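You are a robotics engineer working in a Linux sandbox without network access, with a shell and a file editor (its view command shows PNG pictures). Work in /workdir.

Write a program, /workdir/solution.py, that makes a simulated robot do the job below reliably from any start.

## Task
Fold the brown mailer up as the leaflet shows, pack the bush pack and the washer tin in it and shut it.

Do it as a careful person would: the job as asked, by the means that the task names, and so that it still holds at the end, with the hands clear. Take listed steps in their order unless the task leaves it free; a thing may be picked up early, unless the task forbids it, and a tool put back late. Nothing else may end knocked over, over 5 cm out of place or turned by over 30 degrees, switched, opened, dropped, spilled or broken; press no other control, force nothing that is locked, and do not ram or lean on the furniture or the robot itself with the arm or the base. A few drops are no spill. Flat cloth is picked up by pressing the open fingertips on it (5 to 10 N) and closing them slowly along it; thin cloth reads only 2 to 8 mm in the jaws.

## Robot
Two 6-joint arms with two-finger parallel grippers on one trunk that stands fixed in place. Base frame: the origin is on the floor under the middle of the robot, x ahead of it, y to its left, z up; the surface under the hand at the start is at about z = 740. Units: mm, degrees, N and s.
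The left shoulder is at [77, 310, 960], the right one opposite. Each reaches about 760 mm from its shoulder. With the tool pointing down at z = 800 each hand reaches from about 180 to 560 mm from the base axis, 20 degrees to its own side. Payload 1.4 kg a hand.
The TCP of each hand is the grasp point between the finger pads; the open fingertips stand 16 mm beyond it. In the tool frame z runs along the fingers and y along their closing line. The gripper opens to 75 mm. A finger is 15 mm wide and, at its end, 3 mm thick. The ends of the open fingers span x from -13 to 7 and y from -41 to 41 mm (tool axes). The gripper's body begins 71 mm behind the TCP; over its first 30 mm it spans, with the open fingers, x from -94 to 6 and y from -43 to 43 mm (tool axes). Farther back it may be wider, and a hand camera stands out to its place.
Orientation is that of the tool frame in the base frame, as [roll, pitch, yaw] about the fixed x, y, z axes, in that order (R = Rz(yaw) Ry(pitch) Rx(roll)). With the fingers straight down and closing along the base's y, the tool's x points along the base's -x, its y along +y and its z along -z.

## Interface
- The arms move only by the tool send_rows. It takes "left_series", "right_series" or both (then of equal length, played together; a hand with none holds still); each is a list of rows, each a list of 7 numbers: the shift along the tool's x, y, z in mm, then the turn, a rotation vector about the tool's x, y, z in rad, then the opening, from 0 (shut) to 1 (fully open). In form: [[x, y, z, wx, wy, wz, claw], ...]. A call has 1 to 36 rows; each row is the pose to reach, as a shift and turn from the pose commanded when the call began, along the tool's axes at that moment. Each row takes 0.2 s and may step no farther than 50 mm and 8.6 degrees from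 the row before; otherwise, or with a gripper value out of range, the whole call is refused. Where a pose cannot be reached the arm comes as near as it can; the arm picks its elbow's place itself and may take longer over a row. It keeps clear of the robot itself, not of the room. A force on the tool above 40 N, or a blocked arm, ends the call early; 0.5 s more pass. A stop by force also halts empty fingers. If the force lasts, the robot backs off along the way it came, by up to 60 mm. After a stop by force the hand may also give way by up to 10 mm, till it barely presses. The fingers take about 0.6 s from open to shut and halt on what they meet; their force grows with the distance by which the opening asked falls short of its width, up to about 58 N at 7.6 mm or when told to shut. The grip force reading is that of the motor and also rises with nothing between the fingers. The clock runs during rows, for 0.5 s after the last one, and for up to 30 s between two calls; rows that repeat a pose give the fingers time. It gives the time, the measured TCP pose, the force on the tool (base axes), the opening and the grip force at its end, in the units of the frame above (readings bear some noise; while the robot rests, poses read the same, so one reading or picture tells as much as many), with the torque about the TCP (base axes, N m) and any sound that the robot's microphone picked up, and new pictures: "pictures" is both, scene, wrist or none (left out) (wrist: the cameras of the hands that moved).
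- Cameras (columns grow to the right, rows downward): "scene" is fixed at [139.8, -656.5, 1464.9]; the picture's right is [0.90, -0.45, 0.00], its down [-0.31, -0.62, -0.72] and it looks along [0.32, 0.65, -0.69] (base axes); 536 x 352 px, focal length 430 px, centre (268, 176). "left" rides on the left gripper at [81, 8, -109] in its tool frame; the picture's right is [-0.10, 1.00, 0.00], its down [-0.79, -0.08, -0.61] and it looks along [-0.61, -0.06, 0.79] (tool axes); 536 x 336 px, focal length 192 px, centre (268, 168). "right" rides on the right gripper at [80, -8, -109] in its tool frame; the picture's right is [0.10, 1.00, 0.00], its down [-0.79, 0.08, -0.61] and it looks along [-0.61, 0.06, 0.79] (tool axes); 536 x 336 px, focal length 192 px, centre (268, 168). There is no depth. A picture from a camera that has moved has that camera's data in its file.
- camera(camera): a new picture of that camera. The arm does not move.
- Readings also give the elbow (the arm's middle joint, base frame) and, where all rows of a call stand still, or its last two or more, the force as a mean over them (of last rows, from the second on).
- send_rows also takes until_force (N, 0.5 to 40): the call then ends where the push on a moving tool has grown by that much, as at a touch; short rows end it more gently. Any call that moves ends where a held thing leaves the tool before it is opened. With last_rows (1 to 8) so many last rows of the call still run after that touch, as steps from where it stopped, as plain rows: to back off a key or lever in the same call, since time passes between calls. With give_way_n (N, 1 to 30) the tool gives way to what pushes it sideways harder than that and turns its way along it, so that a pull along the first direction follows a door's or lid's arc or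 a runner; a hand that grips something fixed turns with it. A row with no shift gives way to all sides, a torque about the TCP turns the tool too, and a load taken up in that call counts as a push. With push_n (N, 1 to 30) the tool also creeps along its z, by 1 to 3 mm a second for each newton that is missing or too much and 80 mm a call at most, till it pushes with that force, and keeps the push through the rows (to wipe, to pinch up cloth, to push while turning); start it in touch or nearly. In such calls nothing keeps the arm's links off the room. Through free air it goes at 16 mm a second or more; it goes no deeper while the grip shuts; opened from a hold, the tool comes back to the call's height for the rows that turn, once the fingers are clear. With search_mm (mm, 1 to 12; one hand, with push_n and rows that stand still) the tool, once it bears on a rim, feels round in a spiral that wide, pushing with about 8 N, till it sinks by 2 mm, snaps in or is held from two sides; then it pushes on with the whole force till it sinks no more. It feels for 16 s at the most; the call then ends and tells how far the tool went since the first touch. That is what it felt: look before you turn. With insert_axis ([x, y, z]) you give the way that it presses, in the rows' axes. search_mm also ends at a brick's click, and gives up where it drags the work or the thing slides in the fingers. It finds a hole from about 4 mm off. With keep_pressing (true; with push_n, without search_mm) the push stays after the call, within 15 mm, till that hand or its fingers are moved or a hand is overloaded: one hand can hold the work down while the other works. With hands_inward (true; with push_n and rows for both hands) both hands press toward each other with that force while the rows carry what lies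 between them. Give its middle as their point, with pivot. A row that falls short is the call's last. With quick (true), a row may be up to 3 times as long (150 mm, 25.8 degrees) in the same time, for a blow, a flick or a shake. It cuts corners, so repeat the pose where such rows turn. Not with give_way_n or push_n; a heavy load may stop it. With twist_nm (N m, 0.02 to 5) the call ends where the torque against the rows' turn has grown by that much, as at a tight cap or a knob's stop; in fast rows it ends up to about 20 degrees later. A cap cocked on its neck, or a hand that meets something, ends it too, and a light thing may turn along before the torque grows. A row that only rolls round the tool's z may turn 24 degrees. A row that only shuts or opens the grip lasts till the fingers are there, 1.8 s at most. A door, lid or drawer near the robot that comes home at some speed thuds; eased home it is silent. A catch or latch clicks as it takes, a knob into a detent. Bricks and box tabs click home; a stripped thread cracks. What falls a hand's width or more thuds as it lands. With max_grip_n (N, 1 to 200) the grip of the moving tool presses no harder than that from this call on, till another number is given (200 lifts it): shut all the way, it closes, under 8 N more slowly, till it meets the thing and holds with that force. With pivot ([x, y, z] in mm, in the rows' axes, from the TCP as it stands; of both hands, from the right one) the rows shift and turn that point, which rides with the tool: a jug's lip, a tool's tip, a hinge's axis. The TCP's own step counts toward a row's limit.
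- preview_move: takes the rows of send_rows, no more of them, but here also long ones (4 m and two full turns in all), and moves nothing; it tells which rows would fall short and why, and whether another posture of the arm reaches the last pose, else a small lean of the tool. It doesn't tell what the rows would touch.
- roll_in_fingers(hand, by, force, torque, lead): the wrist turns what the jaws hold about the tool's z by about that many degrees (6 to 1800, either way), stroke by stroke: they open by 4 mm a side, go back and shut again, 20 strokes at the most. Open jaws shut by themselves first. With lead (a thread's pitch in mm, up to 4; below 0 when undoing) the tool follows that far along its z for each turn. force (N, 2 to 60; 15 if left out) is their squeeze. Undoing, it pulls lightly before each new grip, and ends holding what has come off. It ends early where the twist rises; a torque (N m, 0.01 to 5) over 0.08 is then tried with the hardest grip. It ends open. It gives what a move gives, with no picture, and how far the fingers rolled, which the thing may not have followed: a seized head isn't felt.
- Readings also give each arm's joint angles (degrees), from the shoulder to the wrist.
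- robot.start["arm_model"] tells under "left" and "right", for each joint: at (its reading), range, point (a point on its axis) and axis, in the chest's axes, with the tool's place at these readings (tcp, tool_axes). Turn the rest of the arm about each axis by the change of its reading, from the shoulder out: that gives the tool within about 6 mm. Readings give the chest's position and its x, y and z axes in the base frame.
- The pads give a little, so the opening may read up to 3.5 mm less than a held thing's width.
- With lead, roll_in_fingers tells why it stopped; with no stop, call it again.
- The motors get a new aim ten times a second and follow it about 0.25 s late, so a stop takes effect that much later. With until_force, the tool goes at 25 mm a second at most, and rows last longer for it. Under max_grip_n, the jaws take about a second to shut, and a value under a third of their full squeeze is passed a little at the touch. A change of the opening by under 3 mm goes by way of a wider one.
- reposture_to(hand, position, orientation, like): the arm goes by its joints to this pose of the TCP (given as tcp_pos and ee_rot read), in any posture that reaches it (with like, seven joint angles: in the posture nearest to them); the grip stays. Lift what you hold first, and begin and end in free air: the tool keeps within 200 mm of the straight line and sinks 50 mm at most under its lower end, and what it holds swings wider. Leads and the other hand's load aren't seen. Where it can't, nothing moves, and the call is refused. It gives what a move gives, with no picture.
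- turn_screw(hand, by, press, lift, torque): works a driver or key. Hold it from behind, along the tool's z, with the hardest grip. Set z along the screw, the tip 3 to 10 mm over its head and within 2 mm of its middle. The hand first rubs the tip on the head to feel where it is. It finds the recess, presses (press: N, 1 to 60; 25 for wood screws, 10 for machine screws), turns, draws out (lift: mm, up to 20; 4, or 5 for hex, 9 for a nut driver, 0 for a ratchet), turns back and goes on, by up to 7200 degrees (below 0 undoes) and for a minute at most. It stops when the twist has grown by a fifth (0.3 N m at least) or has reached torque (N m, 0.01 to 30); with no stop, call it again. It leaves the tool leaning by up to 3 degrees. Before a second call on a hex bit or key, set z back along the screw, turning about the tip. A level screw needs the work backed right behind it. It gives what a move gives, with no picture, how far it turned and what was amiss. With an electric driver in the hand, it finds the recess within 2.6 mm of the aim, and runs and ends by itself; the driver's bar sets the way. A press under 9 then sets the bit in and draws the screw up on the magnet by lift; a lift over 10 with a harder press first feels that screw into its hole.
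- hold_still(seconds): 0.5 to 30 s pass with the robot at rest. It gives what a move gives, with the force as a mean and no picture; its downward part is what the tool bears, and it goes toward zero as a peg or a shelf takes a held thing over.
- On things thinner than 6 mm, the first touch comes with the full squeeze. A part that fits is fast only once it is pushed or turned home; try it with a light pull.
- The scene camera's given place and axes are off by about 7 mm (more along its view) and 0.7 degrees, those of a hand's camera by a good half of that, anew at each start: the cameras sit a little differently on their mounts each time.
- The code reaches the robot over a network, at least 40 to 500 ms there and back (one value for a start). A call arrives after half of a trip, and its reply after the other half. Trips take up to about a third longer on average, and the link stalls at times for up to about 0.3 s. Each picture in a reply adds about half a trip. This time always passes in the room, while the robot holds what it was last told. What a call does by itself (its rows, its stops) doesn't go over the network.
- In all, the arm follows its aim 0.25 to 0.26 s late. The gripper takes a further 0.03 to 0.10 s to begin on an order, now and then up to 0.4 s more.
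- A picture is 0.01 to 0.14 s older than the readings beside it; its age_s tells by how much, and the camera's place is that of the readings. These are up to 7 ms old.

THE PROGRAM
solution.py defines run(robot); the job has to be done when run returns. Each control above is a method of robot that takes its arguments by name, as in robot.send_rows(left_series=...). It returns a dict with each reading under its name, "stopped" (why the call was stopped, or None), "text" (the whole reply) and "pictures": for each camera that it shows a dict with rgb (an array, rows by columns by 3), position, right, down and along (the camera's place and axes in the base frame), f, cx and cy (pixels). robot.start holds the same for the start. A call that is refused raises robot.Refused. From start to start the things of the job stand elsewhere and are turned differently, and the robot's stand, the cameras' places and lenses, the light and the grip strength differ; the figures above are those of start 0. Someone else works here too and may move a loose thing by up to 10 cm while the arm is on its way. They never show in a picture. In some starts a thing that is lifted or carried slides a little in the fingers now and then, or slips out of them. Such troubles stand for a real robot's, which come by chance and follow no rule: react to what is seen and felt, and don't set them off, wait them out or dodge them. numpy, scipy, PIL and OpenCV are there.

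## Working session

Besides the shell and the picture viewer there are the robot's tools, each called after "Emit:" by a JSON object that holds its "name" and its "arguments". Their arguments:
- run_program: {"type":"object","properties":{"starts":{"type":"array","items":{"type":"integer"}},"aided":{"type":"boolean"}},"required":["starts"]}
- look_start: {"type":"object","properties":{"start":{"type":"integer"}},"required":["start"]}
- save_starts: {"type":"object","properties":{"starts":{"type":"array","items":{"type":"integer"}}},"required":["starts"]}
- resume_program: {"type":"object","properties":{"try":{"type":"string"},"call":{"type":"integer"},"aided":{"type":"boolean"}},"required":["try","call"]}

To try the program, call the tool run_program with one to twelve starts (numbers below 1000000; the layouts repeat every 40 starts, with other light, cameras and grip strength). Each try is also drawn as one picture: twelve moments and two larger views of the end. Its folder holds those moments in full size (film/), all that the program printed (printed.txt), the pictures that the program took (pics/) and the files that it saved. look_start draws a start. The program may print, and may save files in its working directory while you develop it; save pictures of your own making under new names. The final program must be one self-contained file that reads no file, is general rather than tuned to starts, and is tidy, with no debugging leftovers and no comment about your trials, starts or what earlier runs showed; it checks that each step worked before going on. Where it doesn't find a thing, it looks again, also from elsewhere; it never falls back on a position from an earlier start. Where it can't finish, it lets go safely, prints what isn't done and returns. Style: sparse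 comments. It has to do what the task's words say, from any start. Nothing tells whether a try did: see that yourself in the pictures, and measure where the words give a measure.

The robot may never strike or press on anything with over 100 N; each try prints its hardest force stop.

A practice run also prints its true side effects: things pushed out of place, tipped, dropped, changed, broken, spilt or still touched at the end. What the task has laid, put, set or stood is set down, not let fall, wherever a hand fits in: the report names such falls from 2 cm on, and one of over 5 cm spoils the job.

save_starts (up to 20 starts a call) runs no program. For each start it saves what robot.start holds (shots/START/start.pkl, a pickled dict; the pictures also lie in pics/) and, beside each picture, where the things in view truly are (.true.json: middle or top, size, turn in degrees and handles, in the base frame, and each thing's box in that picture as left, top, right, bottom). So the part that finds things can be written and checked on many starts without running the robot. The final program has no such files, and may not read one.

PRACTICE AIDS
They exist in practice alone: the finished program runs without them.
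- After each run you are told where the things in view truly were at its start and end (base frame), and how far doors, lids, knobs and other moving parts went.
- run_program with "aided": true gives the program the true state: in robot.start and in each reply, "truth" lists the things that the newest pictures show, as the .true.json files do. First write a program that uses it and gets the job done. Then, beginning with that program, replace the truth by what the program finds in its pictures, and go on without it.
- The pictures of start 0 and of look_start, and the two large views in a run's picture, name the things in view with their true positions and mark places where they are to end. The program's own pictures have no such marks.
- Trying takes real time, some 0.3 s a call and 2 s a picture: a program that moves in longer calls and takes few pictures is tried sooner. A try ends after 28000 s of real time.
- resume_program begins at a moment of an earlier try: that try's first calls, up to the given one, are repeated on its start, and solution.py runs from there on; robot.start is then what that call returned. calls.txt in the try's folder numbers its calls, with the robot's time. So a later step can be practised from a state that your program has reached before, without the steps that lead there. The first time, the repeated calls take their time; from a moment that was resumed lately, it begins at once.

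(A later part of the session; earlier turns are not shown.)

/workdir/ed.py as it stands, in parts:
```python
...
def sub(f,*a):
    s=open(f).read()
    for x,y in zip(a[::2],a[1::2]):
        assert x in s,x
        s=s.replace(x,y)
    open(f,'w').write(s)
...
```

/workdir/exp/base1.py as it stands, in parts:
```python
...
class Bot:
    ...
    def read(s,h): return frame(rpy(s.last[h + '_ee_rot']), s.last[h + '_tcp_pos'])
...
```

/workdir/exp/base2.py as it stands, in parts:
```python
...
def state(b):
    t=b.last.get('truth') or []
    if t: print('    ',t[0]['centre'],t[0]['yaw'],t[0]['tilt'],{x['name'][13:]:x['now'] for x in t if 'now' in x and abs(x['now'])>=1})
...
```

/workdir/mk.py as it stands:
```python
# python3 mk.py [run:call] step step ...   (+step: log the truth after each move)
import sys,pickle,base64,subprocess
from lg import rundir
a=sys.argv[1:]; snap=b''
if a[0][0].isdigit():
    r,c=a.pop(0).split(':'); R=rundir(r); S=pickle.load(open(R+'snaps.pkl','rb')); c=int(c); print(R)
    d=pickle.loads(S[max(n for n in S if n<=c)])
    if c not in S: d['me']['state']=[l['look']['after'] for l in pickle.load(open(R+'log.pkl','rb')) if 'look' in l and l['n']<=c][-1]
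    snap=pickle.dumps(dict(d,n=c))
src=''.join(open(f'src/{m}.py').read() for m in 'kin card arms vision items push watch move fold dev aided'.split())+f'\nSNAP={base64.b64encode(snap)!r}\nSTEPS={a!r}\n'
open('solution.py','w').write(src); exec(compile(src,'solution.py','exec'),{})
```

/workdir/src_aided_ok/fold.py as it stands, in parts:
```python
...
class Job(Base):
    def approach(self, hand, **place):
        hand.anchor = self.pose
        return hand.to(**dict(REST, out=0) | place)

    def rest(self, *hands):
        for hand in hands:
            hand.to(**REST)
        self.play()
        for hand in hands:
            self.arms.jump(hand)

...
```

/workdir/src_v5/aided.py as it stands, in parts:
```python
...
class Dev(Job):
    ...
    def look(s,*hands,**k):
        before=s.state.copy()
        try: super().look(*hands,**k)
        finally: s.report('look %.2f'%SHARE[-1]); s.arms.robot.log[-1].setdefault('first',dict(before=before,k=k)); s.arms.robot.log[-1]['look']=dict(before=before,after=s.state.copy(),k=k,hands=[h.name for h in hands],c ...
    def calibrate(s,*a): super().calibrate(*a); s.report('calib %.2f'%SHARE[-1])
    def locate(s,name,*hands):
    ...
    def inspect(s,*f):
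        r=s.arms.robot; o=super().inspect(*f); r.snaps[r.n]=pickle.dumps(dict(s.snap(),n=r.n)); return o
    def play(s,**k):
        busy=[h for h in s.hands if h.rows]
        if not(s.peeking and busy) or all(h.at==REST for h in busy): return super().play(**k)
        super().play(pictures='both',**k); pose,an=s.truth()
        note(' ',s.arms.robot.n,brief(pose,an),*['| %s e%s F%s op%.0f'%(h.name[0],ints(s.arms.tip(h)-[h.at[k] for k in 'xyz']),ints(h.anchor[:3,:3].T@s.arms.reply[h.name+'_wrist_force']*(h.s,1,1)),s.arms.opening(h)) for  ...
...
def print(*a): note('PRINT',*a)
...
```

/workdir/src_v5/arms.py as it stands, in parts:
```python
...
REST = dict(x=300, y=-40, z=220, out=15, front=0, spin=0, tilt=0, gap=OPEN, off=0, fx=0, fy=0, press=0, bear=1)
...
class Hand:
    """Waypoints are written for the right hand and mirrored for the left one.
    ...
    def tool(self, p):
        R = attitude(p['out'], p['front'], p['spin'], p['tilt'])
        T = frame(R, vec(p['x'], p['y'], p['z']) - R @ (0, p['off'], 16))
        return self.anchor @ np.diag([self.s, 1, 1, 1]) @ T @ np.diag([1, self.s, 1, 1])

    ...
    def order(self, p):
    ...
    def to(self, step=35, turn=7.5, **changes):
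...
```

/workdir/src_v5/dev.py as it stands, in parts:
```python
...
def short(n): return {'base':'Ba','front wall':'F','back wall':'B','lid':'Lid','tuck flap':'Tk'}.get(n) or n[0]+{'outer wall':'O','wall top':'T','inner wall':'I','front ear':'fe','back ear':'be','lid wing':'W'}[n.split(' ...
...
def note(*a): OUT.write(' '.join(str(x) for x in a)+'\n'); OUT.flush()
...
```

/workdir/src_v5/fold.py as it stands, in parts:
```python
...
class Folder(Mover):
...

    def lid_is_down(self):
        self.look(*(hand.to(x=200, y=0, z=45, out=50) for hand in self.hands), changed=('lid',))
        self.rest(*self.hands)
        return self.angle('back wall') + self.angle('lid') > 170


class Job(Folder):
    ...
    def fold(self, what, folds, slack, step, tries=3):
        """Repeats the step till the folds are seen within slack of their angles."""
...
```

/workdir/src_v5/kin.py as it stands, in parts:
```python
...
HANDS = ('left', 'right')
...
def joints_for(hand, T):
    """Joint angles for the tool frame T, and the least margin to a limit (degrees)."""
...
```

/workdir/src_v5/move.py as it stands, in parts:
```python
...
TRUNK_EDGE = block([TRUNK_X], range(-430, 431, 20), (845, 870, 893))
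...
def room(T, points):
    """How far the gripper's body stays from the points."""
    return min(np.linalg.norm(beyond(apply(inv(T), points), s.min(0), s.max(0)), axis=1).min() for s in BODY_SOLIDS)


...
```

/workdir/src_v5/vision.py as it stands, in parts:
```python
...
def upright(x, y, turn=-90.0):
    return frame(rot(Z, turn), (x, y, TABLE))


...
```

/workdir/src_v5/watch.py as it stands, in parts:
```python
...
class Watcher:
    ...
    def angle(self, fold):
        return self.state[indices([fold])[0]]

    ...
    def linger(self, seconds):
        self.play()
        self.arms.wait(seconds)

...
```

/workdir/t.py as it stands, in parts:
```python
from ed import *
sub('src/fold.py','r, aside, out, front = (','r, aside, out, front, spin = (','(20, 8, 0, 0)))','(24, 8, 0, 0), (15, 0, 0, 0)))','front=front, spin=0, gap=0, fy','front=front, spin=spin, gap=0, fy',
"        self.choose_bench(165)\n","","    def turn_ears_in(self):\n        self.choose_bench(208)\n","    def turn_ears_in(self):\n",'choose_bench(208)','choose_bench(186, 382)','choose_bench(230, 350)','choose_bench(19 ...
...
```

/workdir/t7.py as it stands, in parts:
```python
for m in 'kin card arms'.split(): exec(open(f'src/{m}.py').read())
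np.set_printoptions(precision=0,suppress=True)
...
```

```bash
cd /workdir && python3 - <<'E'
from ed import *
sub('src/fold.py','''    def lid_is_down(self):''','''    def square_box(self):
        """The flap going in spreads the front and back walls, so a hand behind each presses them together."""
        for hand in self.hands:
            self.approach(hand, x=170, y=-85 * hand.s, z=130, out=48, spin=90, tilt=10 * hand.s, gap=0)
            hand.to(x=14, z=95).to(z=53)
            self.play()
        for hand in self.hands:
            hand.to(step=4, y=-68 * hand.s).to(step=1.5, y=-60 * hand.s, fy=5 * hand.s)
        self.linger(8)
        self.rest(*(hand.to(step=3, y=-80 * hand.s, fy=0).to(z=95).to(x=170, z=130) for hand in self.hands))

    def lid_is_down(self):''')
sub('src/aided.py','''    def calibrate(s,*a)''','''    def walls(s):
        for f in (lambda:s.inspect(),lambda:s.inspect('front wall','back wall'),s.lid_is_down,lambda:s.look(*(h.to(x=130,y=-20,z=120,out=15) for h in s.hands)),lambda:s.look(*(h.to(x=130,y=-50,z=100,out=10,spin=90) for h in s.hands))):
            keep=s.state.copy(); f(); note('   est',*['%s %.1f/%.1f'%(short(n),s.angle(n),s.known.get(n,0)) for n in ('front wall','back wall','lid','tuck flap')]); s.state=keep
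            T={t['name'][13:]:t for t in s.arms.robot.truth}
            note('   ears',*['%s %.1f'%(sd[0]+w[0],90-(np.hypot(*np.subtract(T[f'{sd} {w} ear']['centre'],T[sd+' wall top']['centre'])[:2])-30)/.54) for sd in HANDS for w in('front','back') if f'{sd} {w} ear' in T and sd+' wall top' in T])
        s.rest(*s.hands)
    def calibrate(s,*a)''')
g={};exec(''.join(open(f'src/{m}.py').read() for m in 'kin card arms vision items push watch move fold'.split()),g);globals().update(g)
for bx in (320,340,358,380):
  for n in HANDS:
    h=Hand(n,upright(bx,0)); o=[]
    for x,y,z,f in((170,85,130,0),(14,85,95,0),(14,85,53,0),(14,60,53,5)):
        p=dict(REST,x=x,y=-y*h.s,z=z,out=48,spin=90,tilt=10*h.s,gap=0,fy=f*h.s)
        o.append((round(joints_for(n,h.order(p))[1]),round(room(h.tool(p),TRUNK_EDGE))))
    for p in(dict(x=130,y=-20,z=120,out=15),dict(x=130,y=-50,z=100,out=10,spin=90)):
        p=REST|p;o.append((round(joints_for(n,h.order(p))[1]),round(room(h.tool(p),TRUNK_EDGE))))
    print(bx,n,o)
E
sed -n '/^def gripper_solids/,/^$/p;/^def fit_mailer/,/^def find_blank/p;/^def track/,/^$/p' src/vision.py | head -120
```

```text
320 left [(28, 218), (38, 216), (39, 216), (40, 191), (44, 83), (47, 75)]
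320 right [(18, 33), (21, 26), (17, 18), (22, 43), (44, 83), (47, 75)]
340 left [(26, 238), (34, 236), (36, 236), (39, 211), (42, 95), (46, 95)]
340 right [(22, 52), (24, 45), (21, 38), (26, 63), (42, 95), (46, 95)]
358 left [(23, 256), (31, 254), (33, 254), (37, 229), (41, 108), (46, 112)]
358 right [(25, 69), (27, 63), (24, 56), (29, 80), (41, 108), (46, 112)]
380 left [(20, 278), (27, 276), (29, 276), (33, 251), (39, 125), (44, 134)]
380 right [(29, 91), (31, 85), (28, 77), (34, 102), (39, 125), (44, 134)]
def gripper_solids(gap):
    finger = np.vstack([block((-88, 7), (0, 26), (-71, -55)), block((-8, 7), (0, 3), (16,))]) + Y * gap / 2
    return [finger, finger * (1, -1, 1), block((-94, 7), (-48, 48), (-93, -62)), block((-74, 0), (-36, 36), (-200, -93))]

def fit_mailer(views, state, spread, trim_spread, reaches):
    """Fits the model's outline to the views; gives its state, both hands' trims and the share that fits."""
    hands, n = list(dict.fromkeys(view.hand for view in views)), len(state)
    x, centre = np.concatenate([state] + [hand.trim for hand in hands]), np.r_[state, np.tile(USUAL_TRIM, len(hands))]

    def trim(x, hand):
        return x[n:].reshape(len(hands), -1)[hands.index(hand)]

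    def residual(x):
        frames, parts = frames_of(x[:n]), []
        for view, (panel, rim, found, normal, _) in zip(views, edges):
            t = trim(x, view.hand)
            parts.append(((view.project(view.eye(t), on_panels(frames, panel, rim)) - found) * normal).sum(1) + t[26])
        return np.concatenate(parts)

    for reach in reaches:
        edges = [view.card_edges(view.eye(trim(x, view.hand)), frames_of(x[:n]), reach) for view in views]
        x = solve(residual, x, centre, np.concatenate([spread] + [trim_spread] * len(hands)), reach / 6, 1)
    share = (abs(residual(x)) < 1.5).sum() / max(sum(edge[4] for edge in edges), 40)
    return x[:n], {hand: trim(x, hand) for hand in hands}, share


def track(views, state, changed):
def track(views, state, changed):
    """Follows the mailer from its last state; gives the new one and the share of its outline that fits."""
    """Follows the mailer from its last state; gives the new one and the share of its outline that fits."""
    seen = [(view, view.eye(), view.brown()) for view in views]
    seen = [(view, view.eye(), view.brown()) for view in views]
    spread = np.r_[10, 10, 4, 0.1, np.clip(abs(state[4:]), 1, 4)]
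    spread = np.r_[10, 10, 4, 0.1, np.clip(abs(state[4:]), 1, 4)]
    spread[changed] = 10
    spread[changed] = 10


    def agreement(state):
        frames = frames_of(state)
        return sum(brown[view.silhouette(eye, frames) > 0].sum() for view, eye, brown in seen)

    def refined(state):
        state = state.copy()
        for i in changed:
            least, trust = (-40, 0.5) if FOLDS[i - 3].endswith('ear') else (0, 3)
            state[i] = max(range(least, 126, 5), key=lambda deg: agreement(
                np.r_[state[:i], deg, state[i + 1:]]) - trust * abs(deg - state[i]))
        return fit_mailer(views, state, spread, 0 * TRIM_SPREAD, (12, 8, 5, 3, 3))[::2]

    def placed(turn):
        frames = frames_of(np.r_[state[:2], turn, state[3:]])
        shifts = grid(*[np.arange(-132, 133, 8)] * 2, -TABLE).reshape(-1, 1, 3)
        points = on_panels(frames, RIM_PANEL[::4], (RIM + 4 * np.cross(Z, RIM_WAY))[::4]) + shifts
        score = sum(np.nansum(view.unrolled(brown, points), 1) for view, _, brown in seen)
        return score.max(), *(state[:2] + shifts[score.argmax(), 0, :2]), turn

    result = refined(state)
    if result[1] < 0.65:
        place = max(map(placed, state[2] + np.arange(-45, 46, 5)))[1:]
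        result = max(result, refined(np.r_[place, state[3:]]), key=lambda result: result[1])
    return result
```

```bash
cd /workdir && python3 mk.py 'get_ready()' 'raise_walls()' 'turn_ears_in()' 'lock_sides()' 'pack()' 'prepare_lid()' '+shut_lid()' 'walls()' '+square_box()' 'walls()'
```

```text
(no output)
```

Emit:
{"name": "run_program", "arguments": {"starts": [276,256,246,250], "aided": true}}

```text
start 276: the program ran to its end; ended at 1255 s after 663 calls; force stops 0; side effects: bush pack was let fall 2 cm into its place; picture: runs/078_start276/film.png
truly, at the start (base frame, mm): brown mailer middle [358.0, -69.0, 741.0], turned -33.0 degrees; bush pack middle [425.0, 271.0, 750.0], turned -76.0 degrees; brown mailer inside top [360.0, -66.0, 743.0], turned -33.0 degrees; washer tin middle [309.0, -300.0, 749.0], turned 120.0 degrees; brown mailer left back ear middle [313.0, 61.0, 741.0], turned to 0.0 degrees (shut 90.0, open 0.0); brown mailer left wall top middle [226.0, 16.0, 741.0], turned to -0.0 degrees (shut 90.0, open 0.0); brown mailer left outer wall middle [256.0, -4.0, 741.0], turned to -0.0 degrees (shut 90.0, open 0.0); brown mailer left inner wall middle [196.0, 35.0, 741.0], turned to 0.0 degrees (shut 90.0, open 0.0); brown mailer left lid wing middle [366.0, 130.0, 741.0], turned to 0.0 degrees (shut 90.0, open 0.0); brown mailer left front ear middle [221.0, -82.0, 741.0], turned to -0.0 degrees (shut 90.0, open 0.0); brown mailer back wall middle [405.0, 4.0, 741.0], turned to -0.0 degrees (shut 90.0, open 0.0); brown mailer lid middle [451.0, 75.0, 741.0], turned to -0.0 degrees (shut 90.0, open 0.0); brown mailer front wall middle [311.0, -142.0, 741.0], turned to 0.0 degrees (shut 90.0, open 0.0);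 brown mailer right front ear middle [403.0, -200.0, 741.0], turned to -0.0 degrees (shut 90.0, open 0.0); brown mailer tuck flap middle [495.0, 143.0, 741.0], turned to -0.0 degrees (shut 90.0, open 0.0); brown mailer right outer wall middle [460.0, -135.0, 741.0], turned to -0.0 degrees (shut 90.0, open 0.0)
truly, at the end (base frame, mm): brown mailer middle [353.0, -1.0, 741.0], turned -94.0 degrees; washer tin middle [348.0, -30.0, 752.0], turned 26.0 degrees; sealing sleeve middle [323.0, 410.0, 749.0], turned -90.0 degrees; test nipple middle [392.0, 430.0, 766.0], turned -90.0 degrees; test nipple middle [440.0, 430.0, 766.0], turned -90.0 degrees; brown mailer right wall top middle [346.0, -86.0, 807.0], turned to 80.4 degrees (shut 90.0, open 0.0); sealing sleeve middle [319.0, 470.0, 749.0], turned -90.0 degrees; nipple holder middle [440.0, 430.0, 750.0], turned -90.0 degrees; brown mailer left wall top middle [360.0, 84.0, 807.0], turned to 83.1 degrees (shut 90.0, open 0.0); blanking slide middle [391.0, 515.0, 799.0], turned -90.0 degrees; test nipple middle [488.0, 430.0, 766.0], turned -90.0 degrees; blanking slide middle [439.0, 515.0, 799.0], turned -90.0 degrees; brown mailer right lid wing middle [354.0, -77.0, 790.0], turned to 93.9 degrees (shut 90.0, open 0.0); brown mailer right outer wall middle [346.0, -90.0, 774.0], turned to 89.6 degrees (shut 90.0, open 0.0); brown mailer left outer wall middle [360.0, 87.0, 774.0], turned to 89.6 degrees (shut 90.0, open 0.0); brown mailer left lid wing middle [366.0, 73.0, 790.0], turned to 94.1 degrees (shut 90.0, open 0.0)
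truly, parts that move: brown mailer left back ear turns from 90 (shut) to 0 (open) degrees: 0 at the start, -39.6 to 156.6 on the way, 89.9 at the end; brown mailer left wall top turns from 90 (shut) to 0 (open) degrees: -0 at the start, -0.6 to 98.8 on the way, 83.1 at the end; brown mailer left outer wall turns from 90 (shut) to 0 (open) degrees: -0 at the start, -0.3 to 90.4 on the way, 89.6 at the end; brown mailer left inner wall turns from 90 (shut) to 0 (open) degrees: 0 at the start, 0 to 120.9 on the way, 96.2 at the end; brown mailer left lid wing turns from 90 (shut) to 0 (open) degrees: 0 at the start, 0 to 158.8 on the way, 94.1 at the end; brown mailer left front ear turns from 90 (shut) to 0 (open) degrees: -0 at the start, -27.8 to 162 on the way, 89.5 at the end; brown mailer back wall turns from 90 (shut) to 0 (open) degrees: -0 at the start, -0 to 151 on the way, 82.4 at the end; brown mailer lid turns from 90 (shut) to 0 (open) degrees: -0 at the start, -6.3 to 89.6 on the way, 89.2 at the end

start 256: the program ran to its end; ended at 1352 s after 666 calls; force stops 0; side effects: none; picture: runs/078_start256/film.png
truly, at the start (base frame, mm): brown mailer middle [350.0, -84.0, 741.0], turned -17.0 degrees; bush pack middle [433.0, 222.0, 750.0], turned -28.0 degrees; brown mailer inside top [352.0, -80.0, 743.0], turned -17.0 degrees; washer tin middle [454.0, -382.0, 749.0], turned -115.0 degrees; brown mailer front wall middle [325.0, -166.0, 741.0], turned to 0.0 degrees (shut 90.0, open 0.0); brown mailer right front ear middle [429.0, -197.0, 741.0], turned to -0.0 degrees (shut 90.0, open 0.0); brown mailer left back ear middle [271.0, 29.0, 741.0], turned to 0.0 degrees (shut 90.0, open 0.0); brown mailer left front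 ear middle [221.0, -134.0, 741.0], turned to -0.0 degrees (shut 90.0, open 0.0); brown mailer left lid wing middle [304.0, 109.0, 741.0], turned to 0.0 degrees (shut 90.0, open 0.0); brown mailer right outer wall middle [466.0, -120.0, 741.0], turned to -0.0 degrees (shut 90.0, open 0.0); brown mailer left outer wall middle [235.0, -49.0, 741.0], turned to -0.0 degrees (shut 90.0, open 0.0); brown mailer left wall top middle [200.0, -38.0, 741.0], turned to -0.0 degrees (shut 90.0, open 0.0); brown mailer back wall middle [376.0, -1.0, 741.0], turned to -0.0 degrees (shut 90.0, open 0.0); brown mailer left inner wall middle [167.0, -28.0, 741.0], turned to -0.0 degrees (shut 90.0, open 0.0); brown mailer right wall top middle [500.0, -130.0, 741.0], turned to 0.0 degrees (shut 90.0, open 0.0); brown mailer lid middle [401.0, 80.0, 741.0], turned to -0.0 degrees (shut 90.0, open 0.0)
truly, at the end (base frame, mm): sealing sleeve middle [323.0, 410.0, 749.0], turned -90.0 degrees; test nipple middle [392.0, 430.0, 766.0], turned -90.0 degrees; test nipple middle [440.0, 430.0, 766.0], turned -90.0 degrees; sealing sleeve middle [319.0, 470.0, 749.0], turned -90.0 degrees; blanking slide middle [391.0, 515.0, 799.0], turned -90.0 degrees; brown mailer left wall top middle [358.0, 95.0, 807.0], turned to 79.2 degrees (shut 90.0, open 0.0); nipple holder middle [440.0, 430.0, 750.0], turned -90.0 degrees; brown mailer right wall top middle [365.0, -76.0, 807.0], turned to 79.5 degrees (shut 90.0, open 0.0); test nipple middle [488.0, 430.0, 766.0], turned -90.0 degrees; blanking slide middle [439.0, 515.0, 799.0], turned -90.0 degrees; brown mailer left outer wall middle [357.0, 98.0, 774.0], turned to 89.7 degrees (shut 90.0, open 0.0); brown mailer right outer wall middle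 [366.0, -79.0, 774.0], turned to 89.7 degrees (shut 90.0, open 0.0); brown mailer left inner wall middle [358.0, 91.0, 776.0], turned to 100.0 degrees (shut 90.0, open 0.0); brown mailer right inner wall middle [365.0, -72.0, 776.0], turned to 99.7 degrees (shut 90.0, open 0.0); blanking slide middle [487.0, 515.0, 799.0], turned -90.0 degrees; sealing sleeve middle [323.0, 530.0, 749.0], turned -90.0 degrees
truly, parts that move: brown mailer front wall turns from 90 (shut) to 0 (open) degrees: 0 at the start, -0.1 to 147.1 on the way, 90 at the end; brown mailer right front ear turns from 90 (shut) to 0 (open) degrees: -0 at the start, -24.9 to 162 on the way, 89.5 at the end; brown mailer left back ear turns from 90 (shut) to 0 (open) degrees: 0 at the start, -34.5 to 157.7 on the way, 89.5 at the end; brown mailer left front ear turns from 90 (shut) to 0 (open) degrees: -0 at the start, -24.9 to 162 on the way, 89.5 at the end; brown mailer left lid wing turns from 90 (shut) to 0 (open) degrees: 0 at the start, 0 to 161.2 on the way, 95.2 at the end; brown mailer right outer wall turns from 90 (shut) to 0 (open) degrees: -0 at the start, -0 to 90.4 on the way, 89.7 at the end; brown mailer left outer wall turns from 90 (shut) to 0 (open) degrees: -0 at the start, -0.4 to 90.5 on the way, 89.7 at the end; brown mailer left wall top turns from 90 (shut) to 0 (open) degrees: -0 at the start, -0.6 to 98.7 on the way, 79.2 at the end

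start 246: the program ran to its end; ended at 1224 s after 642 calls; force stops 1, the hardest at 40 N; side effects: none; picture: runs/078_start246/film.png
truly, at the start (base frame, mm): brown mailer middle [345.0, -164.0, 741.0], turned -9.0 degrees; bush pack middle [417.0, 262.0, 750.0], turned -114.0 degrees; brown mailer inside top [345.0, -161.0, 743.0], turned -9.0 degrees; washer tin middle [368.0, -505.0, 749.0], turned 47.0 degrees; blanking slide middle [341.0, 465.0, 799.0], turned -90.0 degrees; test nipple middle [342.0, 380.0, 766.0], turned -90.0 degrees; blanking slide middle [389.0, 465.0, 799.0], turned -90.0 degrees; test nipple middle [390.0, 380.0, 766.0], turned -90.0 degrees; sealing sleeve middle [273.0, 360.0, 749.0], turned -90.0 degrees; sealing sleeve middle [269.0, 420.0, 749.0], turned -90.0 degrees; nipple holder middle [390.0, 380.0, 750.0], turned -90.0 degrees; blanking slide middle [437.0, 465.0, 799.0], turned -90.0 degrees; test nipple middle [438.0, 380.0, 766.0], turned -90.0 degrees; sealing sleeve middle [273.0, 480.0, 749.0], turned -90.0 degrees; slide holder middle [390.0, 465.0, 755.0], turned -90.0 degrees; brown mailer left front ear middle [224.0, -231.0, 741.0], turned to -0.0 degrees (shut 90.0, open 0.0)
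truly, at the end (base frame, mm): test nipple middle [342.0, 380.0, 766.0], turned -90.0 degrees; test nipple middle [390.0, 380.0, 766.0], turned -90.0 degrees; blanking slide middle [341.0, 465.0, 799.0], turned -90.0 degrees; sealing sleeve middle [273.0, 360.0, 749.0], turned -90.0 degrees; blanking slide middle [389.0, 465.0, 799.0], turned -90.0 degrees; nipple holder middle [390.0, 380.0, 750.0], turned -90.0 degrees; test nipple middle [438.0, 380.0, 766.0], turned -90.0 degrees; sealing sleeve middle [269.0, 420.0, 749.0], turned -90.0 degrees; blanking slide middle [437.0, 465.0, 799.0], turned -90.0 degrees; brown mailer right wall top middle [347.0, -88.0, 807.0], turned to 81.7 degrees (shut 90.0, open 0.0); slide holder middle [390.0, 465.0, 755.0], turned -90.0 degrees; brown mailer left wall top middle [344.0, 82.0, 807.0], turned to 79.7 degrees (shut 90.0, open 0.0); sealing sleeve middle [273.0, 480.0, 749.0], turned -90.0 degrees; brown mailer right outer wall middle [347.0, -92.0, 774.0], turned to 89.6 degrees (shut 90.0, open 0.0); brown mailer left outer wall middle [344.0, 85.0, 774.0], turned to 89.7 degrees (shut 90.0, open 0.0); brown mailer right inner wall middle [347.0, -85.0, 776.0], turned to 97.6 degrees (shut 90.0, open 0.0)
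truly, parts that move: brown mailer left front ear turns from 90 (shut) to 0 (open) degrees: -0 at the start, -26.4 to 161.9 on the way, 89.5 at the end; brown mailer front wall turns from 90 (shut) to 0 (open) degrees: 0 at the start, -0.1 to 147.6 on the way, 89.5 at the end; brown mailer right front ear turns from 90 (shut) to 0 (open) degrees: -0 at the start, -26.4 to 162.1 on the way, 89.5 at the end; brown mailer left outer wall turns from 90 (shut) to 0 (open) degrees: -0 at the start, -0.4 to 90.4 on the way, 89.7 at the end; brown mailer right outer wall turns from 90 (shut) to 0 (open) degrees: -0 at the start, -0 to 90.4 on the way, 89.6 at the end; brown mailer right wall top turns from 90 (shut) to 0 (open) degrees: 0 at the start, 0 to 99.1 on the way, 81.7 at the end; brown mailer right inner wall turns from 90 (shut) to 0 (open) degrees: 0 at the start, 0 to 120.9 on the way, 97.6 at the end; brown mailer right back ear turns from 90 (shut) to 0 (open) degrees: 0 at the start, -29.2 to 152.6 on the way, 89.5 at the end

start 250: the program ran to its end; ended at 1255 s after 672 calls; force stops 4, the hardest at 218 N; side effects: none; picture: runs/078_start250/film.png
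truly, at the start (base frame, mm): brown mailer middle [490.0, -133.0, 741.0], turned 135.0 degrees; bush pack middle [318.0, 158.0, 750.0], turned 127.0 degrees; brown mailer inside top [487.0, -135.0, 743.0], turned 135.0 degrees; washer tin middle [517.0, -446.0, 749.0], turned -19.0 degrees; brown mailer right inner wall middle [353.0, 3.0, 741.0], turned to 0.0 degrees (shut 90.0, open 0.0); brown mailer right wall top middle [378.0, -22.0, 741.0], turned to 0.0 degrees (shut 90.0, open 0.0); brown mailer right outer wall middle [404.0, -47.0, 741.0], turned to -0.0 degrees (shut 90.0, open 0.0); brown mailer right back ear middle [352.0, -117.0, 741.0], turned to 0.0 degrees (shut 90.0, open 0.0); brown mailer right front ear middle [472.0, 4.0, 741.0], turned to -0.0 degrees (shut 90.0, open 0.0); brown mailer right lid wing middle [297.0, -183.0, 741.0], turned to 0.0 degrees (shut 90.0, open 0.0); brown mailer back wall middle [429.0, -194.0, 741.0], turned to -0.0 degrees (shut 90.0, open 0.0); brown mailer tuck flap middle [312.0, -312.0, 741.0], turned to -0.0 degrees (shut 90.0, open 0.0); brown mailer front wall middle [550.0, -71.0, 741.0], turned to 0.0 degrees (shut 90.0, open 0.0); brown mailer lid middle [369.0, -254.0, 741.0], turned to -0.0 degrees (shut 90.0, open 0.0); brown mailer left lid wing middle [441.0, -325.0, 741.0], turned to 0.0 degrees (shut 90.0, open 0.0); brown mailer left back ear middle [507.0, -270.0, 741.0], turned to 0.0 degrees (shut 90.0, open 0.0)
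truly, at the end (base frame, mm): sealing sleeve middle [373.0, 410.0, 749.0], turned -90.0 degrees; test nipple middle [442.0, 430.0, 766.0], turned -90.0 degrees; sealing sleeve middle [369.0, 470.0, 749.0], turned -90.0 degrees; brown mailer right wall top middle [360.0, -76.0, 807.0], turned to 79.7 degrees (shut 90.0, open 0.0); brown mailer left wall top middle [357.0, 94.0, 807.0], turned to 79.9 degrees (shut 90.0, open 0.0); test nipple middle [490.0, 430.0, 766.0], turned -90.0 degrees; blanking slide middle [441.0, 515.0, 799.0], turned -90.0 degrees; brown mailer right outer wall middle [360.0, -79.0, 774.0], turned to 89.7 degrees (shut 90.0, open 0.0); brown mailer left outer wall middle [357.0, 98.0, 774.0], turned to 89.7 degrees (shut 90.0, open 0.0); nipple holder middle [490.0, 430.0, 750.0], turned -90.0 degrees; brown mailer right inner wall middle [360.0, -72.0, 776.0], turned to 99.6 degrees (shut 90.0, open 0.0); brown mailer left inner wall middle [357.0, 91.0, 776.0], turned to 99.4 degrees (shut 90.0, open 0.0); blanking slide middle [489.0, 515.0, 799.0], turned -90.0 degrees; sealing sleeve middle [373.0, 530.0, 749.0], turned -90.0 degrees; test nipple middle [538.0, 430.0, 766.0], turned -90.0 degrees; blanking slide middle [537.0, 515.0, 799.0], turned -90.0 degrees
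truly, parts that move: brown mailer right inner wall turns from 90 (shut) to 0 (open) degrees: 0 at the start, 0 to 117.1 on the way, 99.6 at the end; brown mailer right wall top turns from 90 (shut) to 0 (open) degrees: 0 at the start, -0.1 to 99.1 on the way, 79.7 at the end; brown mailer right outer wall turns from 90 (shut) to 0 (open) degrees: -0 at the start, -0 to 90.4 on the way, 89.7 at the end; brown mailer right back ear turns from 90 (shut) to 0 (open) degrees: 0 at the start, -33.6 to 151.1 on the way, 89.5 at the end; brown mailer right front ear turns from 90 (shut) to 0 (open) degrees: -0 at the start, -27.8 to 161.2 on the way, 89.5 at the end; brown mailer right lid wing turns from 90 (shut) to 0 (open) degrees: 0 at the start, 0 to 161.7 on the way, 94.9 at the end; brown mailer back wall turns from 90 (shut) to 0 (open) degrees: -0 at the start, -0 to 149.6 on the way, 90.7 at the end; brown mailer tuck flap turns from 90 (shut) to 0 (open) degrees: -0 at the start, -0 to 121.5 on the way, 87.8 at the end
```

```bash
cd /workdir; for d in runs/078*; do echo $d; sed -n '/shut_lid/,$p' $d/out.txt | cut -c1-150; done
```

```text
runs/078_start246
== +shut_lid() @ 542 t 1054
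-- tuck the lid in
545 look 0.83 (384.0 -6.0 -0.0 y-84.0 t0)  | err [0,8,0] Tk=50 rW=99
549 look 0.86 (384.1 -6.0 -0.0 y-84.1 t0) B83 Tk48 | err [-1,6,1] rW=99
  550 (384.4 -5.8 0.2 y-84.0 t0)  | r e[1,0,0] F[1,0,0] op2
555 look 0.92 (354.0 -2.0 -0.0 y-91.0 t0)  | err [-2,7,1] rW=99
559 look 0.94 (354.0 -1.5 0.0 y-90.7 t0)  | err [0,7,0] rW=99
  560 (354.0 -1.5 -0.1 y-90.6 t0)  | l e[1,0,-3] F[0,5,-2] op0
  561 (354.0 -1.5 0.0 y-90.7 t0) B90 Lid15 Tk119 | r e[2,5,-2] F[4,-3,2] op42
  562 (354.2 -1.5 0.0 y-90.7 t0) Lid20 | r e[2,9,-1] F[-2,4,5] op42
  563 (354.1 -1.5 0.0 y-90.7 t0) Lid31 Tk116 | r e[2,8,-1] F[1,-1,2] op42
  564 (354.1 -1.5 -0.0 y-90.7 t0) Lid40 Tk114 | r e[1,7,1] F[-3,3,4] op42
  565 (354.8 -1.4 0.0 y-90.7 t0) Lid50 | r e[1,6,0] F[1,0,2] op42
  566 (354.9 -1.5 0.1 y-90.7 t0) Lid56 | r e[2,6,2] F[0,-1,5] op42
  567 (355.8 -1.6 0.0 y-90.3 t0) Lid65 Tk110 | r e[2,6,3] F[2,-3,3] op42
  568 (356.7 -1.6 0.0 y-90.3 t0)  | r e[2,6,3] F[2,-3,4] op42
  569 (347.4 -2.4 0.0 y-90.5 t0) Lid79 Tk100 | r e[3,-2,-2] F[2,-1,1] op75
  570 (346.1 -3.6 0.0 y-90.7 t0) Lid92 Tk88 | r e[7,2,-4] F[0,1,16] op75
  572 (345.8 -3.8 0.0 y-90.9 t0)  | r e[1,1,-4] F[0,0,-2] op75
578 look 0.95  | err [352,-1,-90] Lid=84 rW=99
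-- press the lid home
582 look 0.84  | err [351,-4,-91] rW=99
== walls() @ 586 t 1136
589 look 0.94  | err [353,-2,-91] rW=99
   est F 89.7/89.1 B 91.3/90.8 Lid 88.0/91.8 Tk 90.8/87.8
   ears
   est F 89.9/89.1 B 91.3/90.8 Lid 87.9/91.8 Tk 90.8/87.8
   ears
593 look 0.84  | err [350,-5,-90] rW=99
   est F 89.7/89.1 B 87.5/90.8 Lid 90.8/91.8 Tk 90.8/87.8
   ears
600 look 0.97  | err [352,-2,-91] rW=99
   est F 89.2/89.1 B 91.5/90.8 Lid 89.8/91.8 Tk 90.8/87.8
   ears
604 look 0.64  | err [351,-4,-91] rW=99
   est F 89.7/89.1 B 87.2/90.8 Lid 90.4/91.8 Tk 90.8/87.8
   ears
== +square_box() @ 608 t 1163
612 look 0.93  | err [352,-4,-91] rW=99
  613  | l e[-1,0,2] F[0,1,2] op0
  614  | r e[0,-1,1] F[0,0,2] op0
  615 (345.9 -3.3 -0.0 y-89.3 t0)  | l e[2,-6,-2] F[1,8,0] op0 | r e[0,6,3] F[7,-9,6] op0
== walls() @ 620 t 1198
623 look 0.94  | err [352,-1,-88] rW=99
   est F 89.2/89.5 B 91.4/90.9 Lid 88.5/91.6 Tk 90.8/87.8
   ears
   est F 89.2/89.5 B 91.4/90.9 Lid 88.5/91.6 Tk 90.8/87.8
   ears
627 look 0.86  | err [351,-4,-89] rW=99
   est F 89.7/89.5 B 88.2/90.9 Lid 90.0/91.7 Tk 90.8/87.8
   ears
634 look 0.98  | err [353,-2,-89] Lid=87 rW=99
   est F 89.2/89.5 B 91.8/90.9 Lid 87.3/91.7 Tk 90.8/87.9
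   ears
638 look 0.73  | err [351,-3,-89] B=97 rW=99
   est F 90.2/89.5 B 96.8/90.9 Lid 92.5/91.7 Tk 90.8/87.9
   ears
== end @ 642 t 1224
runs/078_start250
== +shut_lid() @ 572 t 1089
-- tuck the lid in
575 look 0.96 (391.9 11.8 -0.1 y-86.8 t0)  | err [11,-5,-2] Tk=50
579 look 0.91 (391.6 11.6 0.0 y-87.0 t0) B83 Tk48 | err [13,-6,-1]
  580 (390.8 12.1 -0.1 y-86.5 t0)  | l e[1,-2,1] F[0,0,1] op2
585 look 0.94 (367.6 12.4 -0.1 y-87.7 t0)  | err [12,-6,-2]
589 look 0.89 (367.9 12.4 -0.0 y-87.7 t0)  | err [13,-5,-2]
  590 (367.8 12.4 -0.1 y-87.8 t0)  | l e[1,0,-1] F[-1,6,-3] op0
  591 (367.8 12.5 -0.0 y-87.6 t0) B89 Lid18 Tk122 | r e[2,3,-3] F[-2,3,5] op42
  592 (367.8 12.5 0.0 y-87.7 t0) B91 Lid20 | r e[2,6,-2] F[-2,3,4] op42
  593 (367.8 12.5 0.0 y-87.7 t0) Lid28 | r e[2,9,0] F[2,-1,2] op42
  594 (367.7 12.5 -0.0 y-87.8 t0) Lid39 Tk116 | r e[2,7,1] F[0,1,4] op42
  595 (367.8 12.4 -0.1 y-87.7 t0) Lid48 | r e[3,7,2] F[-2,0,3] op42
  596 (367.8 12.4 0.1 y-87.8 t0) Lid56 Tk114 | r e[3,6,3] F[1,-4,6] op42
  597 (370.7 13.8 0.1 y-87.5 t0) Lid66 | r e[1,7,5] F[0,-1,6] op42
  598 (370.7 13.8 0.1 y-87.5 t0) Tk112 | r e[1,7,6] F[0,-1,4] op42
  599 (362.8 11.4 0.0 y-90.3 t0) Lid80 Tk98 | r e[2,-1,-2] F[0,1,2] op75
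  600 Lid92 Tk88 | r e[5,2,-3] F[0,1,13] op75
  602  | r e[1,1,-1] F[0,1,-2] op75
608 look 0.93  | err [353,0,-92] Lid=85
-- press the lid home
612 look 0.79  | err [354,-3,-93] B=85
== walls() @ 616 t 1169
619 look 0.93  | err [355,-1,-93] Lid=87
   est F 89.3/89.1 B 90.6/90.6 Lid 86.6/92.0 Tk 90.1/87.6
   ears
   est F 89.3/89.1 B 90.5/90.6 Lid 91.5/92.0 Tk 90.1/87.6
   ears
623 look 0.83  | err [353,-5,-93] B=85
   est F 88.6/89.1 B 84.8/90.6 Lid 92.6/92.0 Tk 90.1/87.6
   ears
630 look 0.91  | err [354,-2,-93]
   est F 88.7/89.1 B 90.2/90.6 Lid 92.1/92.0 Tk 90.1/87.6
   ears
634 look 0.69  | err [353,-3,-93]
   est F 90.1/89.1 B 86.8/90.6 Lid 92.1/92.0 Tk 90.1/87.6
   ears
== +square_box() @ 638 t 1195
642 look 0.90  | err [352,-5,-93]
  643  | l e[0,-1,3] F[0,0,3] op0
  644  | r e[1,0,1] F[0,0,3] op0
  645  | l e[1,-6,-2] F[1,-2,1] op0 | r e[-1,6,3] F[4,-7,5] op0
== walls() @ 650 t 1230
653 look 0.88  | err [354,0,-90] Lid=86
   est F 88.7/89.7 B 91.2/90.7 Lid 85.9/91.8 Tk 90.1/87.6
   ears
   est F 88.6/89.7 B 91.3/90.7 Lid 85.9/91.8 Tk 90.1/87.6
   ears
657 look 0.83  | err [352,-4,-91] B=85
   est F 88.4/89.7 B 84.9/90.7 Lid 92.1/91.8 Tk 90.1/87.6
   ears
664 look 0.88  | err [353,-2,-91] Lid=88
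   est F 88.6/89.7 B 90.6/90.7 Lid 87.7/91.8 Tk 90.1/87.8
   ears
668 look 0.82  | err [351,-3,-91]
   est F 90.5/89.7 B 93.0/90.7 Lid 88.9/91.8 Tk 90.1/87.8
   ears
== end @ 672 t 1255
runs/078_start256
== +shut_lid() @ 566 t 1168
-- tuck the lid in
569 look 0.89 (390.0 13.0 -0.0 y-89.0 t0)  | err [10,-5,-2] Tk=51
573 look 0.92 (390.0 13.5 -0.0 y-88.6 t0) B83 Tk49 | err [12,-5,-2]
  574 (391.4 13.5 0.2 y-88.9 t0)  | l e[-1,0,1] F[1,-1,0] op3
579 look 0.95 (367.0 13.0 -0.0 y-88.0 t0)  | err [11,-7,-2]
583 look 0.93 (366.5 12.8 -0.1 y-87.7 t0)  | err [11,-6,-2]
  584 (366.5 12.7 -0.1 y-87.7 t0)  | l e[1,-1,-2] F[0,5,-2] op0
  585 (366.5 12.9 -0.0 y-87.8 t0) B91 Lid14 Tk123 | r e[2,4,-3] F[0,1,2] op42
  586 (366.6 12.9 -0.1 y-87.7 t0) Lid18 | r e[2,9,-1] F[-2,4,4] op43
  587 (366.5 13.0 -0.0 y-87.7 t0) Lid30 Tk118 | r e[1,9,0] F[-2,2,3] op42
  588 (366.5 12.9 -0.1 y-87.7 t0) Lid41 Tk115 | r e[1,7,1] F[-3,2,3] op42
  589 (366.6 12.9 -0.0 y-87.7 t0) Lid50 | r e[2,6,1] F[-2,2,4] op42
  590 (366.7 12.8 0.0 y-87.7 t0) Lid58 | r e[2,6,2] F[1,-1,4] op42
  591 (367.0 12.9 0.0 y-87.8 t0) Lid65 | r e[1,6,4] F[1,-1,5] op42
  592 (367.9 13.0 0.0 y-87.8 t0) Tk112 | r e[1,7,4] F[0,-1,4] op42
  593 (364.8 11.9 0.1 y-88.7 t0) Lid81 Tk98 | r e[2,-2,-3] F[3,-2,1] op75
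  594 B88 Lid95 Tk84 | r e[7,4,-3] F[1,1,14] op75
  596  | r e[-1,1,0] F[1,-1,-2] op75
602 look 0.96  | err [356,-1,-91] Tk=80 rW=100
-- press the lid home
606 look 0.84  | err [354,-3,-91] B=82 Tk=80 rW=100
== walls() @ 610 t 1257
613 look 0.96  | err [357,0,-91] Tk=80 rW=100
   est F 89.8/89.1 B 87.7/87.7 Lid 96.2/94.8 Tk 80.0/84.4
   ears lf 90.0
   est F 89.8/89.1 B 87.8/87.7 Lid 96.2/94.8 Tk 80.0/84.4
   ears lf 90.0
617 look 0.86  | err [353,-3,-91] B=82 Tk=80 rW=100
   est F 89.1/89.1 B 82.1/87.7 Lid 94.7/94.8 Tk 80.0/84.4
   ears
624 look 0.92  | err [356,0,-91] Tk=80 rW=100
   est F 89.1/89.1 B 87.4/87.7 Lid 96.6/94.8 Tk 80.0/84.4
   ears
628 look 0.67  | err [355,-1,-91] Tk=80 rW=100
   est F 91.5/89.1 B 86.8/87.7 Lid 90.9/94.8 Tk 80.0/84.4
   ears rf 88.1
== +square_box() @ 632 t 1286
636 look 0.98  | err [355,-1,-91] Tk=80 rW=100
  637  | l e[-2,0,2] F[0,0,2] op0
  638  | r e[0,-2,1] F[0,1,3] op0
  639 B90 Lid92 | l e[1,-6,-1] F[1,8,0] op0 | r e[0,6,3] F[3,-7,3] op0
== walls() @ 644 t 1322
647 look 0.94  | err [355,1,-89] Lid=96 Tk=80 rW=100
   est F 89.6/90.0 B 90.0/90.4 Lid 96.1/92.0 Tk 80.0/84.4
   ears
   est F 89.5/90.0 B 90.0/90.4 Lid 95.7/92.0 Tk 80.0/84.4
   ears
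651 look 0.83  | err [353,-2,-89] B=86 Tk=80 rW=100
   est F 89.9/90.0 B 86.3/90.4 Lid 91.0/92.0 Tk 80.0/84.4
   ears
658 look 0.93 Tk88 | err [355,1,-89] Lid=97 Tk=80 rW=100
   est F 88.9/90.0 B 90.3/90.4 Lid 96.8/92.0 Tk 80.0/87.5
   ears
662 look 0.81  | err [354,0,-89] Tk=80 rW=100
   est F 90.6/90.0 B 87.0/90.4 Lid 90.2/92.0 Tk 80.0/87.5
   ears
== end @ 666 t 1351
runs/078_start276
== +shut_lid() @ 575 t 1069
-- tuck the lid in
578 look 0.96 (388.0 -2.0 -0.0 y-90.0 t0)  | err [-1,2,0] Tk=49 lI=100
582 look 0.89 (388.3 -1.8 0.0 y-90.3 t0) B83 Tk48 | err [-1,2,0] lI=100
  583 (389.7 -1.4 0.2 y-89.7 t0)  | r e[1,0,1] F[1,-3,1] op3
588 look 0.93 (363.0 -2.0 -0.0 y-90.0 t0)  | err [-1,2,0] lI=100
592 look 0.87 (363.3 -1.5 0.0 y-90.5 t0)  | err [1,-1,0]
  593 (363.1 -1.7 -0.0 y-90.1 t0)  | l e[0,0,-1] F[0,6,-3] op0
  594 (362.9 -1.6 -0.0 y-90.2 t0) B90 Lid14 Tk121 | r e[1,4,-1] F[2,-2,1] op42
  595 (362.9 -1.6 -0.0 y-90.3 t0) Lid20 | r e[1,9,0] F[-3,4,4] op42
  596 (362.9 -1.6 -0.0 y-90.2 t0) Lid32 Tk117 | r e[1,8,0] F[-3,3,4] op42
  597 (362.9 -1.6 -0.1 y-90.2 t0) Lid41 Tk114 | r e[1,7,1] F[-3,3,3] op42
  598 (363.0 -1.6 -0.0 y-90.2 t0) Lid49 | r e[1,7,2] F[-2,2,3] op42
  599 (363.0 -1.7 0.0 y-90.2 t0) Lid58 | r e[1,7,3] F[0,-1,6] op42
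  600 (364.2 -1.4 0.0 y-90.1 t0) Lid66 Tk110 | r e[1,7,4] F[1,-1,4] op42
  601 (365.1 -1.4 0.0 y-89.8 t0)  | r e[1,7,4] F[0,-2,2] op42
  602 (361.9 -2.8 0.1 y-91.3 t0) Lid80 Tk98 | r e[2,0,-1] F[2,-1,2] op75
  603 (362.0 -2.7 0.0 y-91.3 t0) B83 Lid89 Tk88 | r e[5,16,7] F[3,0,22] op75
  605 (352.3 -1.9 -0.0 y-94.4 t0)  | r e[1,0,-1] F[0,0,-2] op75
611 look 0.96 (352.4 -1.9 -0.1 y-94.2 t0)  | err [-1,0,0] Tk=84
-- press the lid home
615 look 0.74 (352.4 -2.0 -0.0 y-94.4 t0)  | err [-5,-1,0] B=76 Lid=85 Tk=84
622 look 0.94  | err [354,-2,-94] Tk=84
  623 (352.4 -2.0 -0.0 y-94.3 t0)  | r e[9,-7,6] F[0,-1,36] op0
630 look 0.77 (352.6 -1.8 -0.0 y-94.4 t0)  | err [5,-1,0] B=76 Lid=83 Tk=84
637 look 0.94 (352.7 -1.9 -0.0 y-94.4 t0)  | err [1,1,0] Tk=84
  638 (352.7 -1.8 0.0 y-94.5 t0)  | r e[9,-7,6] F[1,-1,37] op0
645 look 0.71 (352.8 -1.5 -0.0 y-94.5 t0)  | err [5,-1,0] B=76 Tk=84
652 look 0.94 (352.9 -1.5 0.0 y-94.5 t0)  | err [2,1,0] Tk=84
  653 (352.8 -1.5 -0.0 y-94.5 t0)  | r e[9,-7,6] F[1,-1,37] op0
660 look 0.74 (353.0 -1.4 -0.0 y-94.5 t0)  | err [5,-1,0] B=77 Lid=85 Tk=84
FAILED Unfinished('could not press the lid home')
```

```bash
cd /workdir && grep -n -B4 -A3 -E 'PRINT|passed its' runs/078_start250/out.txt | cut -c1-170 | head -70; echo; grep -B2 -A2 -E 'PRINT' runs/078_start246/out.txt | cut -c1-170; echo; sed -n '/== pack/,/== prepare/p' runs/078_start276/out.txt | cut -c1-170
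```

```text
11-78 look 1.00 (305.2 73.3 0.2 y-154.7 t0)  | err [12,4,-1]
12-83 look 0.86 (305.5 73.4 0.1 y-154.6 t0)  | err [11,1,-1]
13-91 look 1.00 (317.0 31.0 0.1 y-150.0 t0)  | err [14,3,-1]
14-96 look 0.91 (316.7 31.0 0.2 y-149.8 t0)  | err [15,3,-1]
15:  ! 100 stopped in row 3 (right hand): the force on the tool passed its limit at 218 N (the readings are from after the stop); the command
16:PRINT While trying to bring the blank in front of the robot: stopped in row 3 (right hand): the force on the tool passed its limit at 218 N (the readings are from afte
17:  ! 101 stopped in row 3 (right hand): the force on the tool passed its limit at 40 N (the readings are from after the stop); the commande
18-105 look 1.00 (415.0 18.0 0.1 y-108.0 t0)  | err [14,-7,-1]
19-110 look 0.91 (415.0 18.2 0.2 y-108.2 t0)  | err [12,-6,-1]
20-118 look 0.99 (378.7 13.4 0.2 y-90.6 t0)  | err [11,-11,-1]
--
23-== raise_walls() @ 207 t 278
24--- lift the back wall
25-210 look 0.99 (378.7 13.4 0.2 y-90.6 t0)  | err [10,-5,-2]
26-214 look 0.95 (378.6 13.4 0.2 y-90.6 t0)  | err [11,-5,-2]
27:  ! 217 stopped in row 1 (right hand): the force on the tool passed its limit at 40 N (the readings are from after the stop); the commande
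28:PRINT While trying to lift the back wall: stopped in row 1 (right hand): the force on the tool passed its limit at 40 N (the readings are from after the stop); the com
29:  ! 218 stopped in row 2 (right hand): the force on the tool passed its limit at 40 N (the readings are from after the stop); the commande
30-223 look 0.99 (370.3 13.8 0.2 y-89.1 t0)  | err [11,-5,-2]
31-227 look 0.91 (370.3 13.6 0.3 y-89.1 t0)  | err [10,-5,-2]
32-238 look 0.98 (370.8 11.2 0.3 y-88.1 t0)  | err [10,-6,-2] B=7

281 look 0.91 (369.0 0.7 0.1 y-87.2 t0) F9 | err [-1,5,1]
  ! 285 stopped in row 14 (right hand): the force on the tool passed its limit at 40 N (the readings are from after the stop); the command
PRINT While trying to lift the front wall: stopped in row 14 (right hand): the force on the tool passed its limit at 40 N (the readings are from after the stop); the comm
291 look 0.94 (370.0 -1.0 -0.0 y-86.0 t0)  | err [-1,7,0] F=13
-- stand the back wall up

== pack() @ 447 t 832
-- pack the washer tin
450 look 0.96 (384.0 7.0 -0.0 y-86.0 t0) lT84 | err [2,1,0] lT=80 lI=100
454 washer tin [504,-294,0] [506,-292,749,30,0]
457 washer tin [506,-294,0] [506,-292,749,30,0]
462 look 0.94 (384.3 7.3 0.0 y-85.5 t0)  | err [3,0,0] lT=80 lI=100
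470 look 0.92 (384.9 2.3 0.0 y-84.3 t0)  | err [1,0,0] lT=80 lI=100
-- pack the bush pack
478 look 0.96 (385.0 2.0 -0.0 y-84.0 t0)  | err [1,1,-1] F=96 lT=80 lI=100
482 bush pack [496,292,189] [498,293,750,-172,0]
485 bush pack [486,212,190] [486,212,750,-170,0]
490 bush pack [484,210,190] [486,212,750,-170,0]
493 bush pack [486,210,190] [486,212,750,-170,0]
498 look 0.95 (384.9 2.5 -0.0 y-84.3 t0) lI96 | err [0,2,0] F=98 lT=80 lI=100
506 look 0.86 (406.8 -7.9 -0.1 y-97.0 t0) F83 B86 | err [4,0,0] F=97 lI=100
PRINT While trying to pack the bush pack: the mailer has moved
513 look 0.81 (406.8 -7.9 -0.1 y-97.0 t0)  | err [3,0,0] F=96 lI=100
== prepare_lid() @ 519 t 934
```

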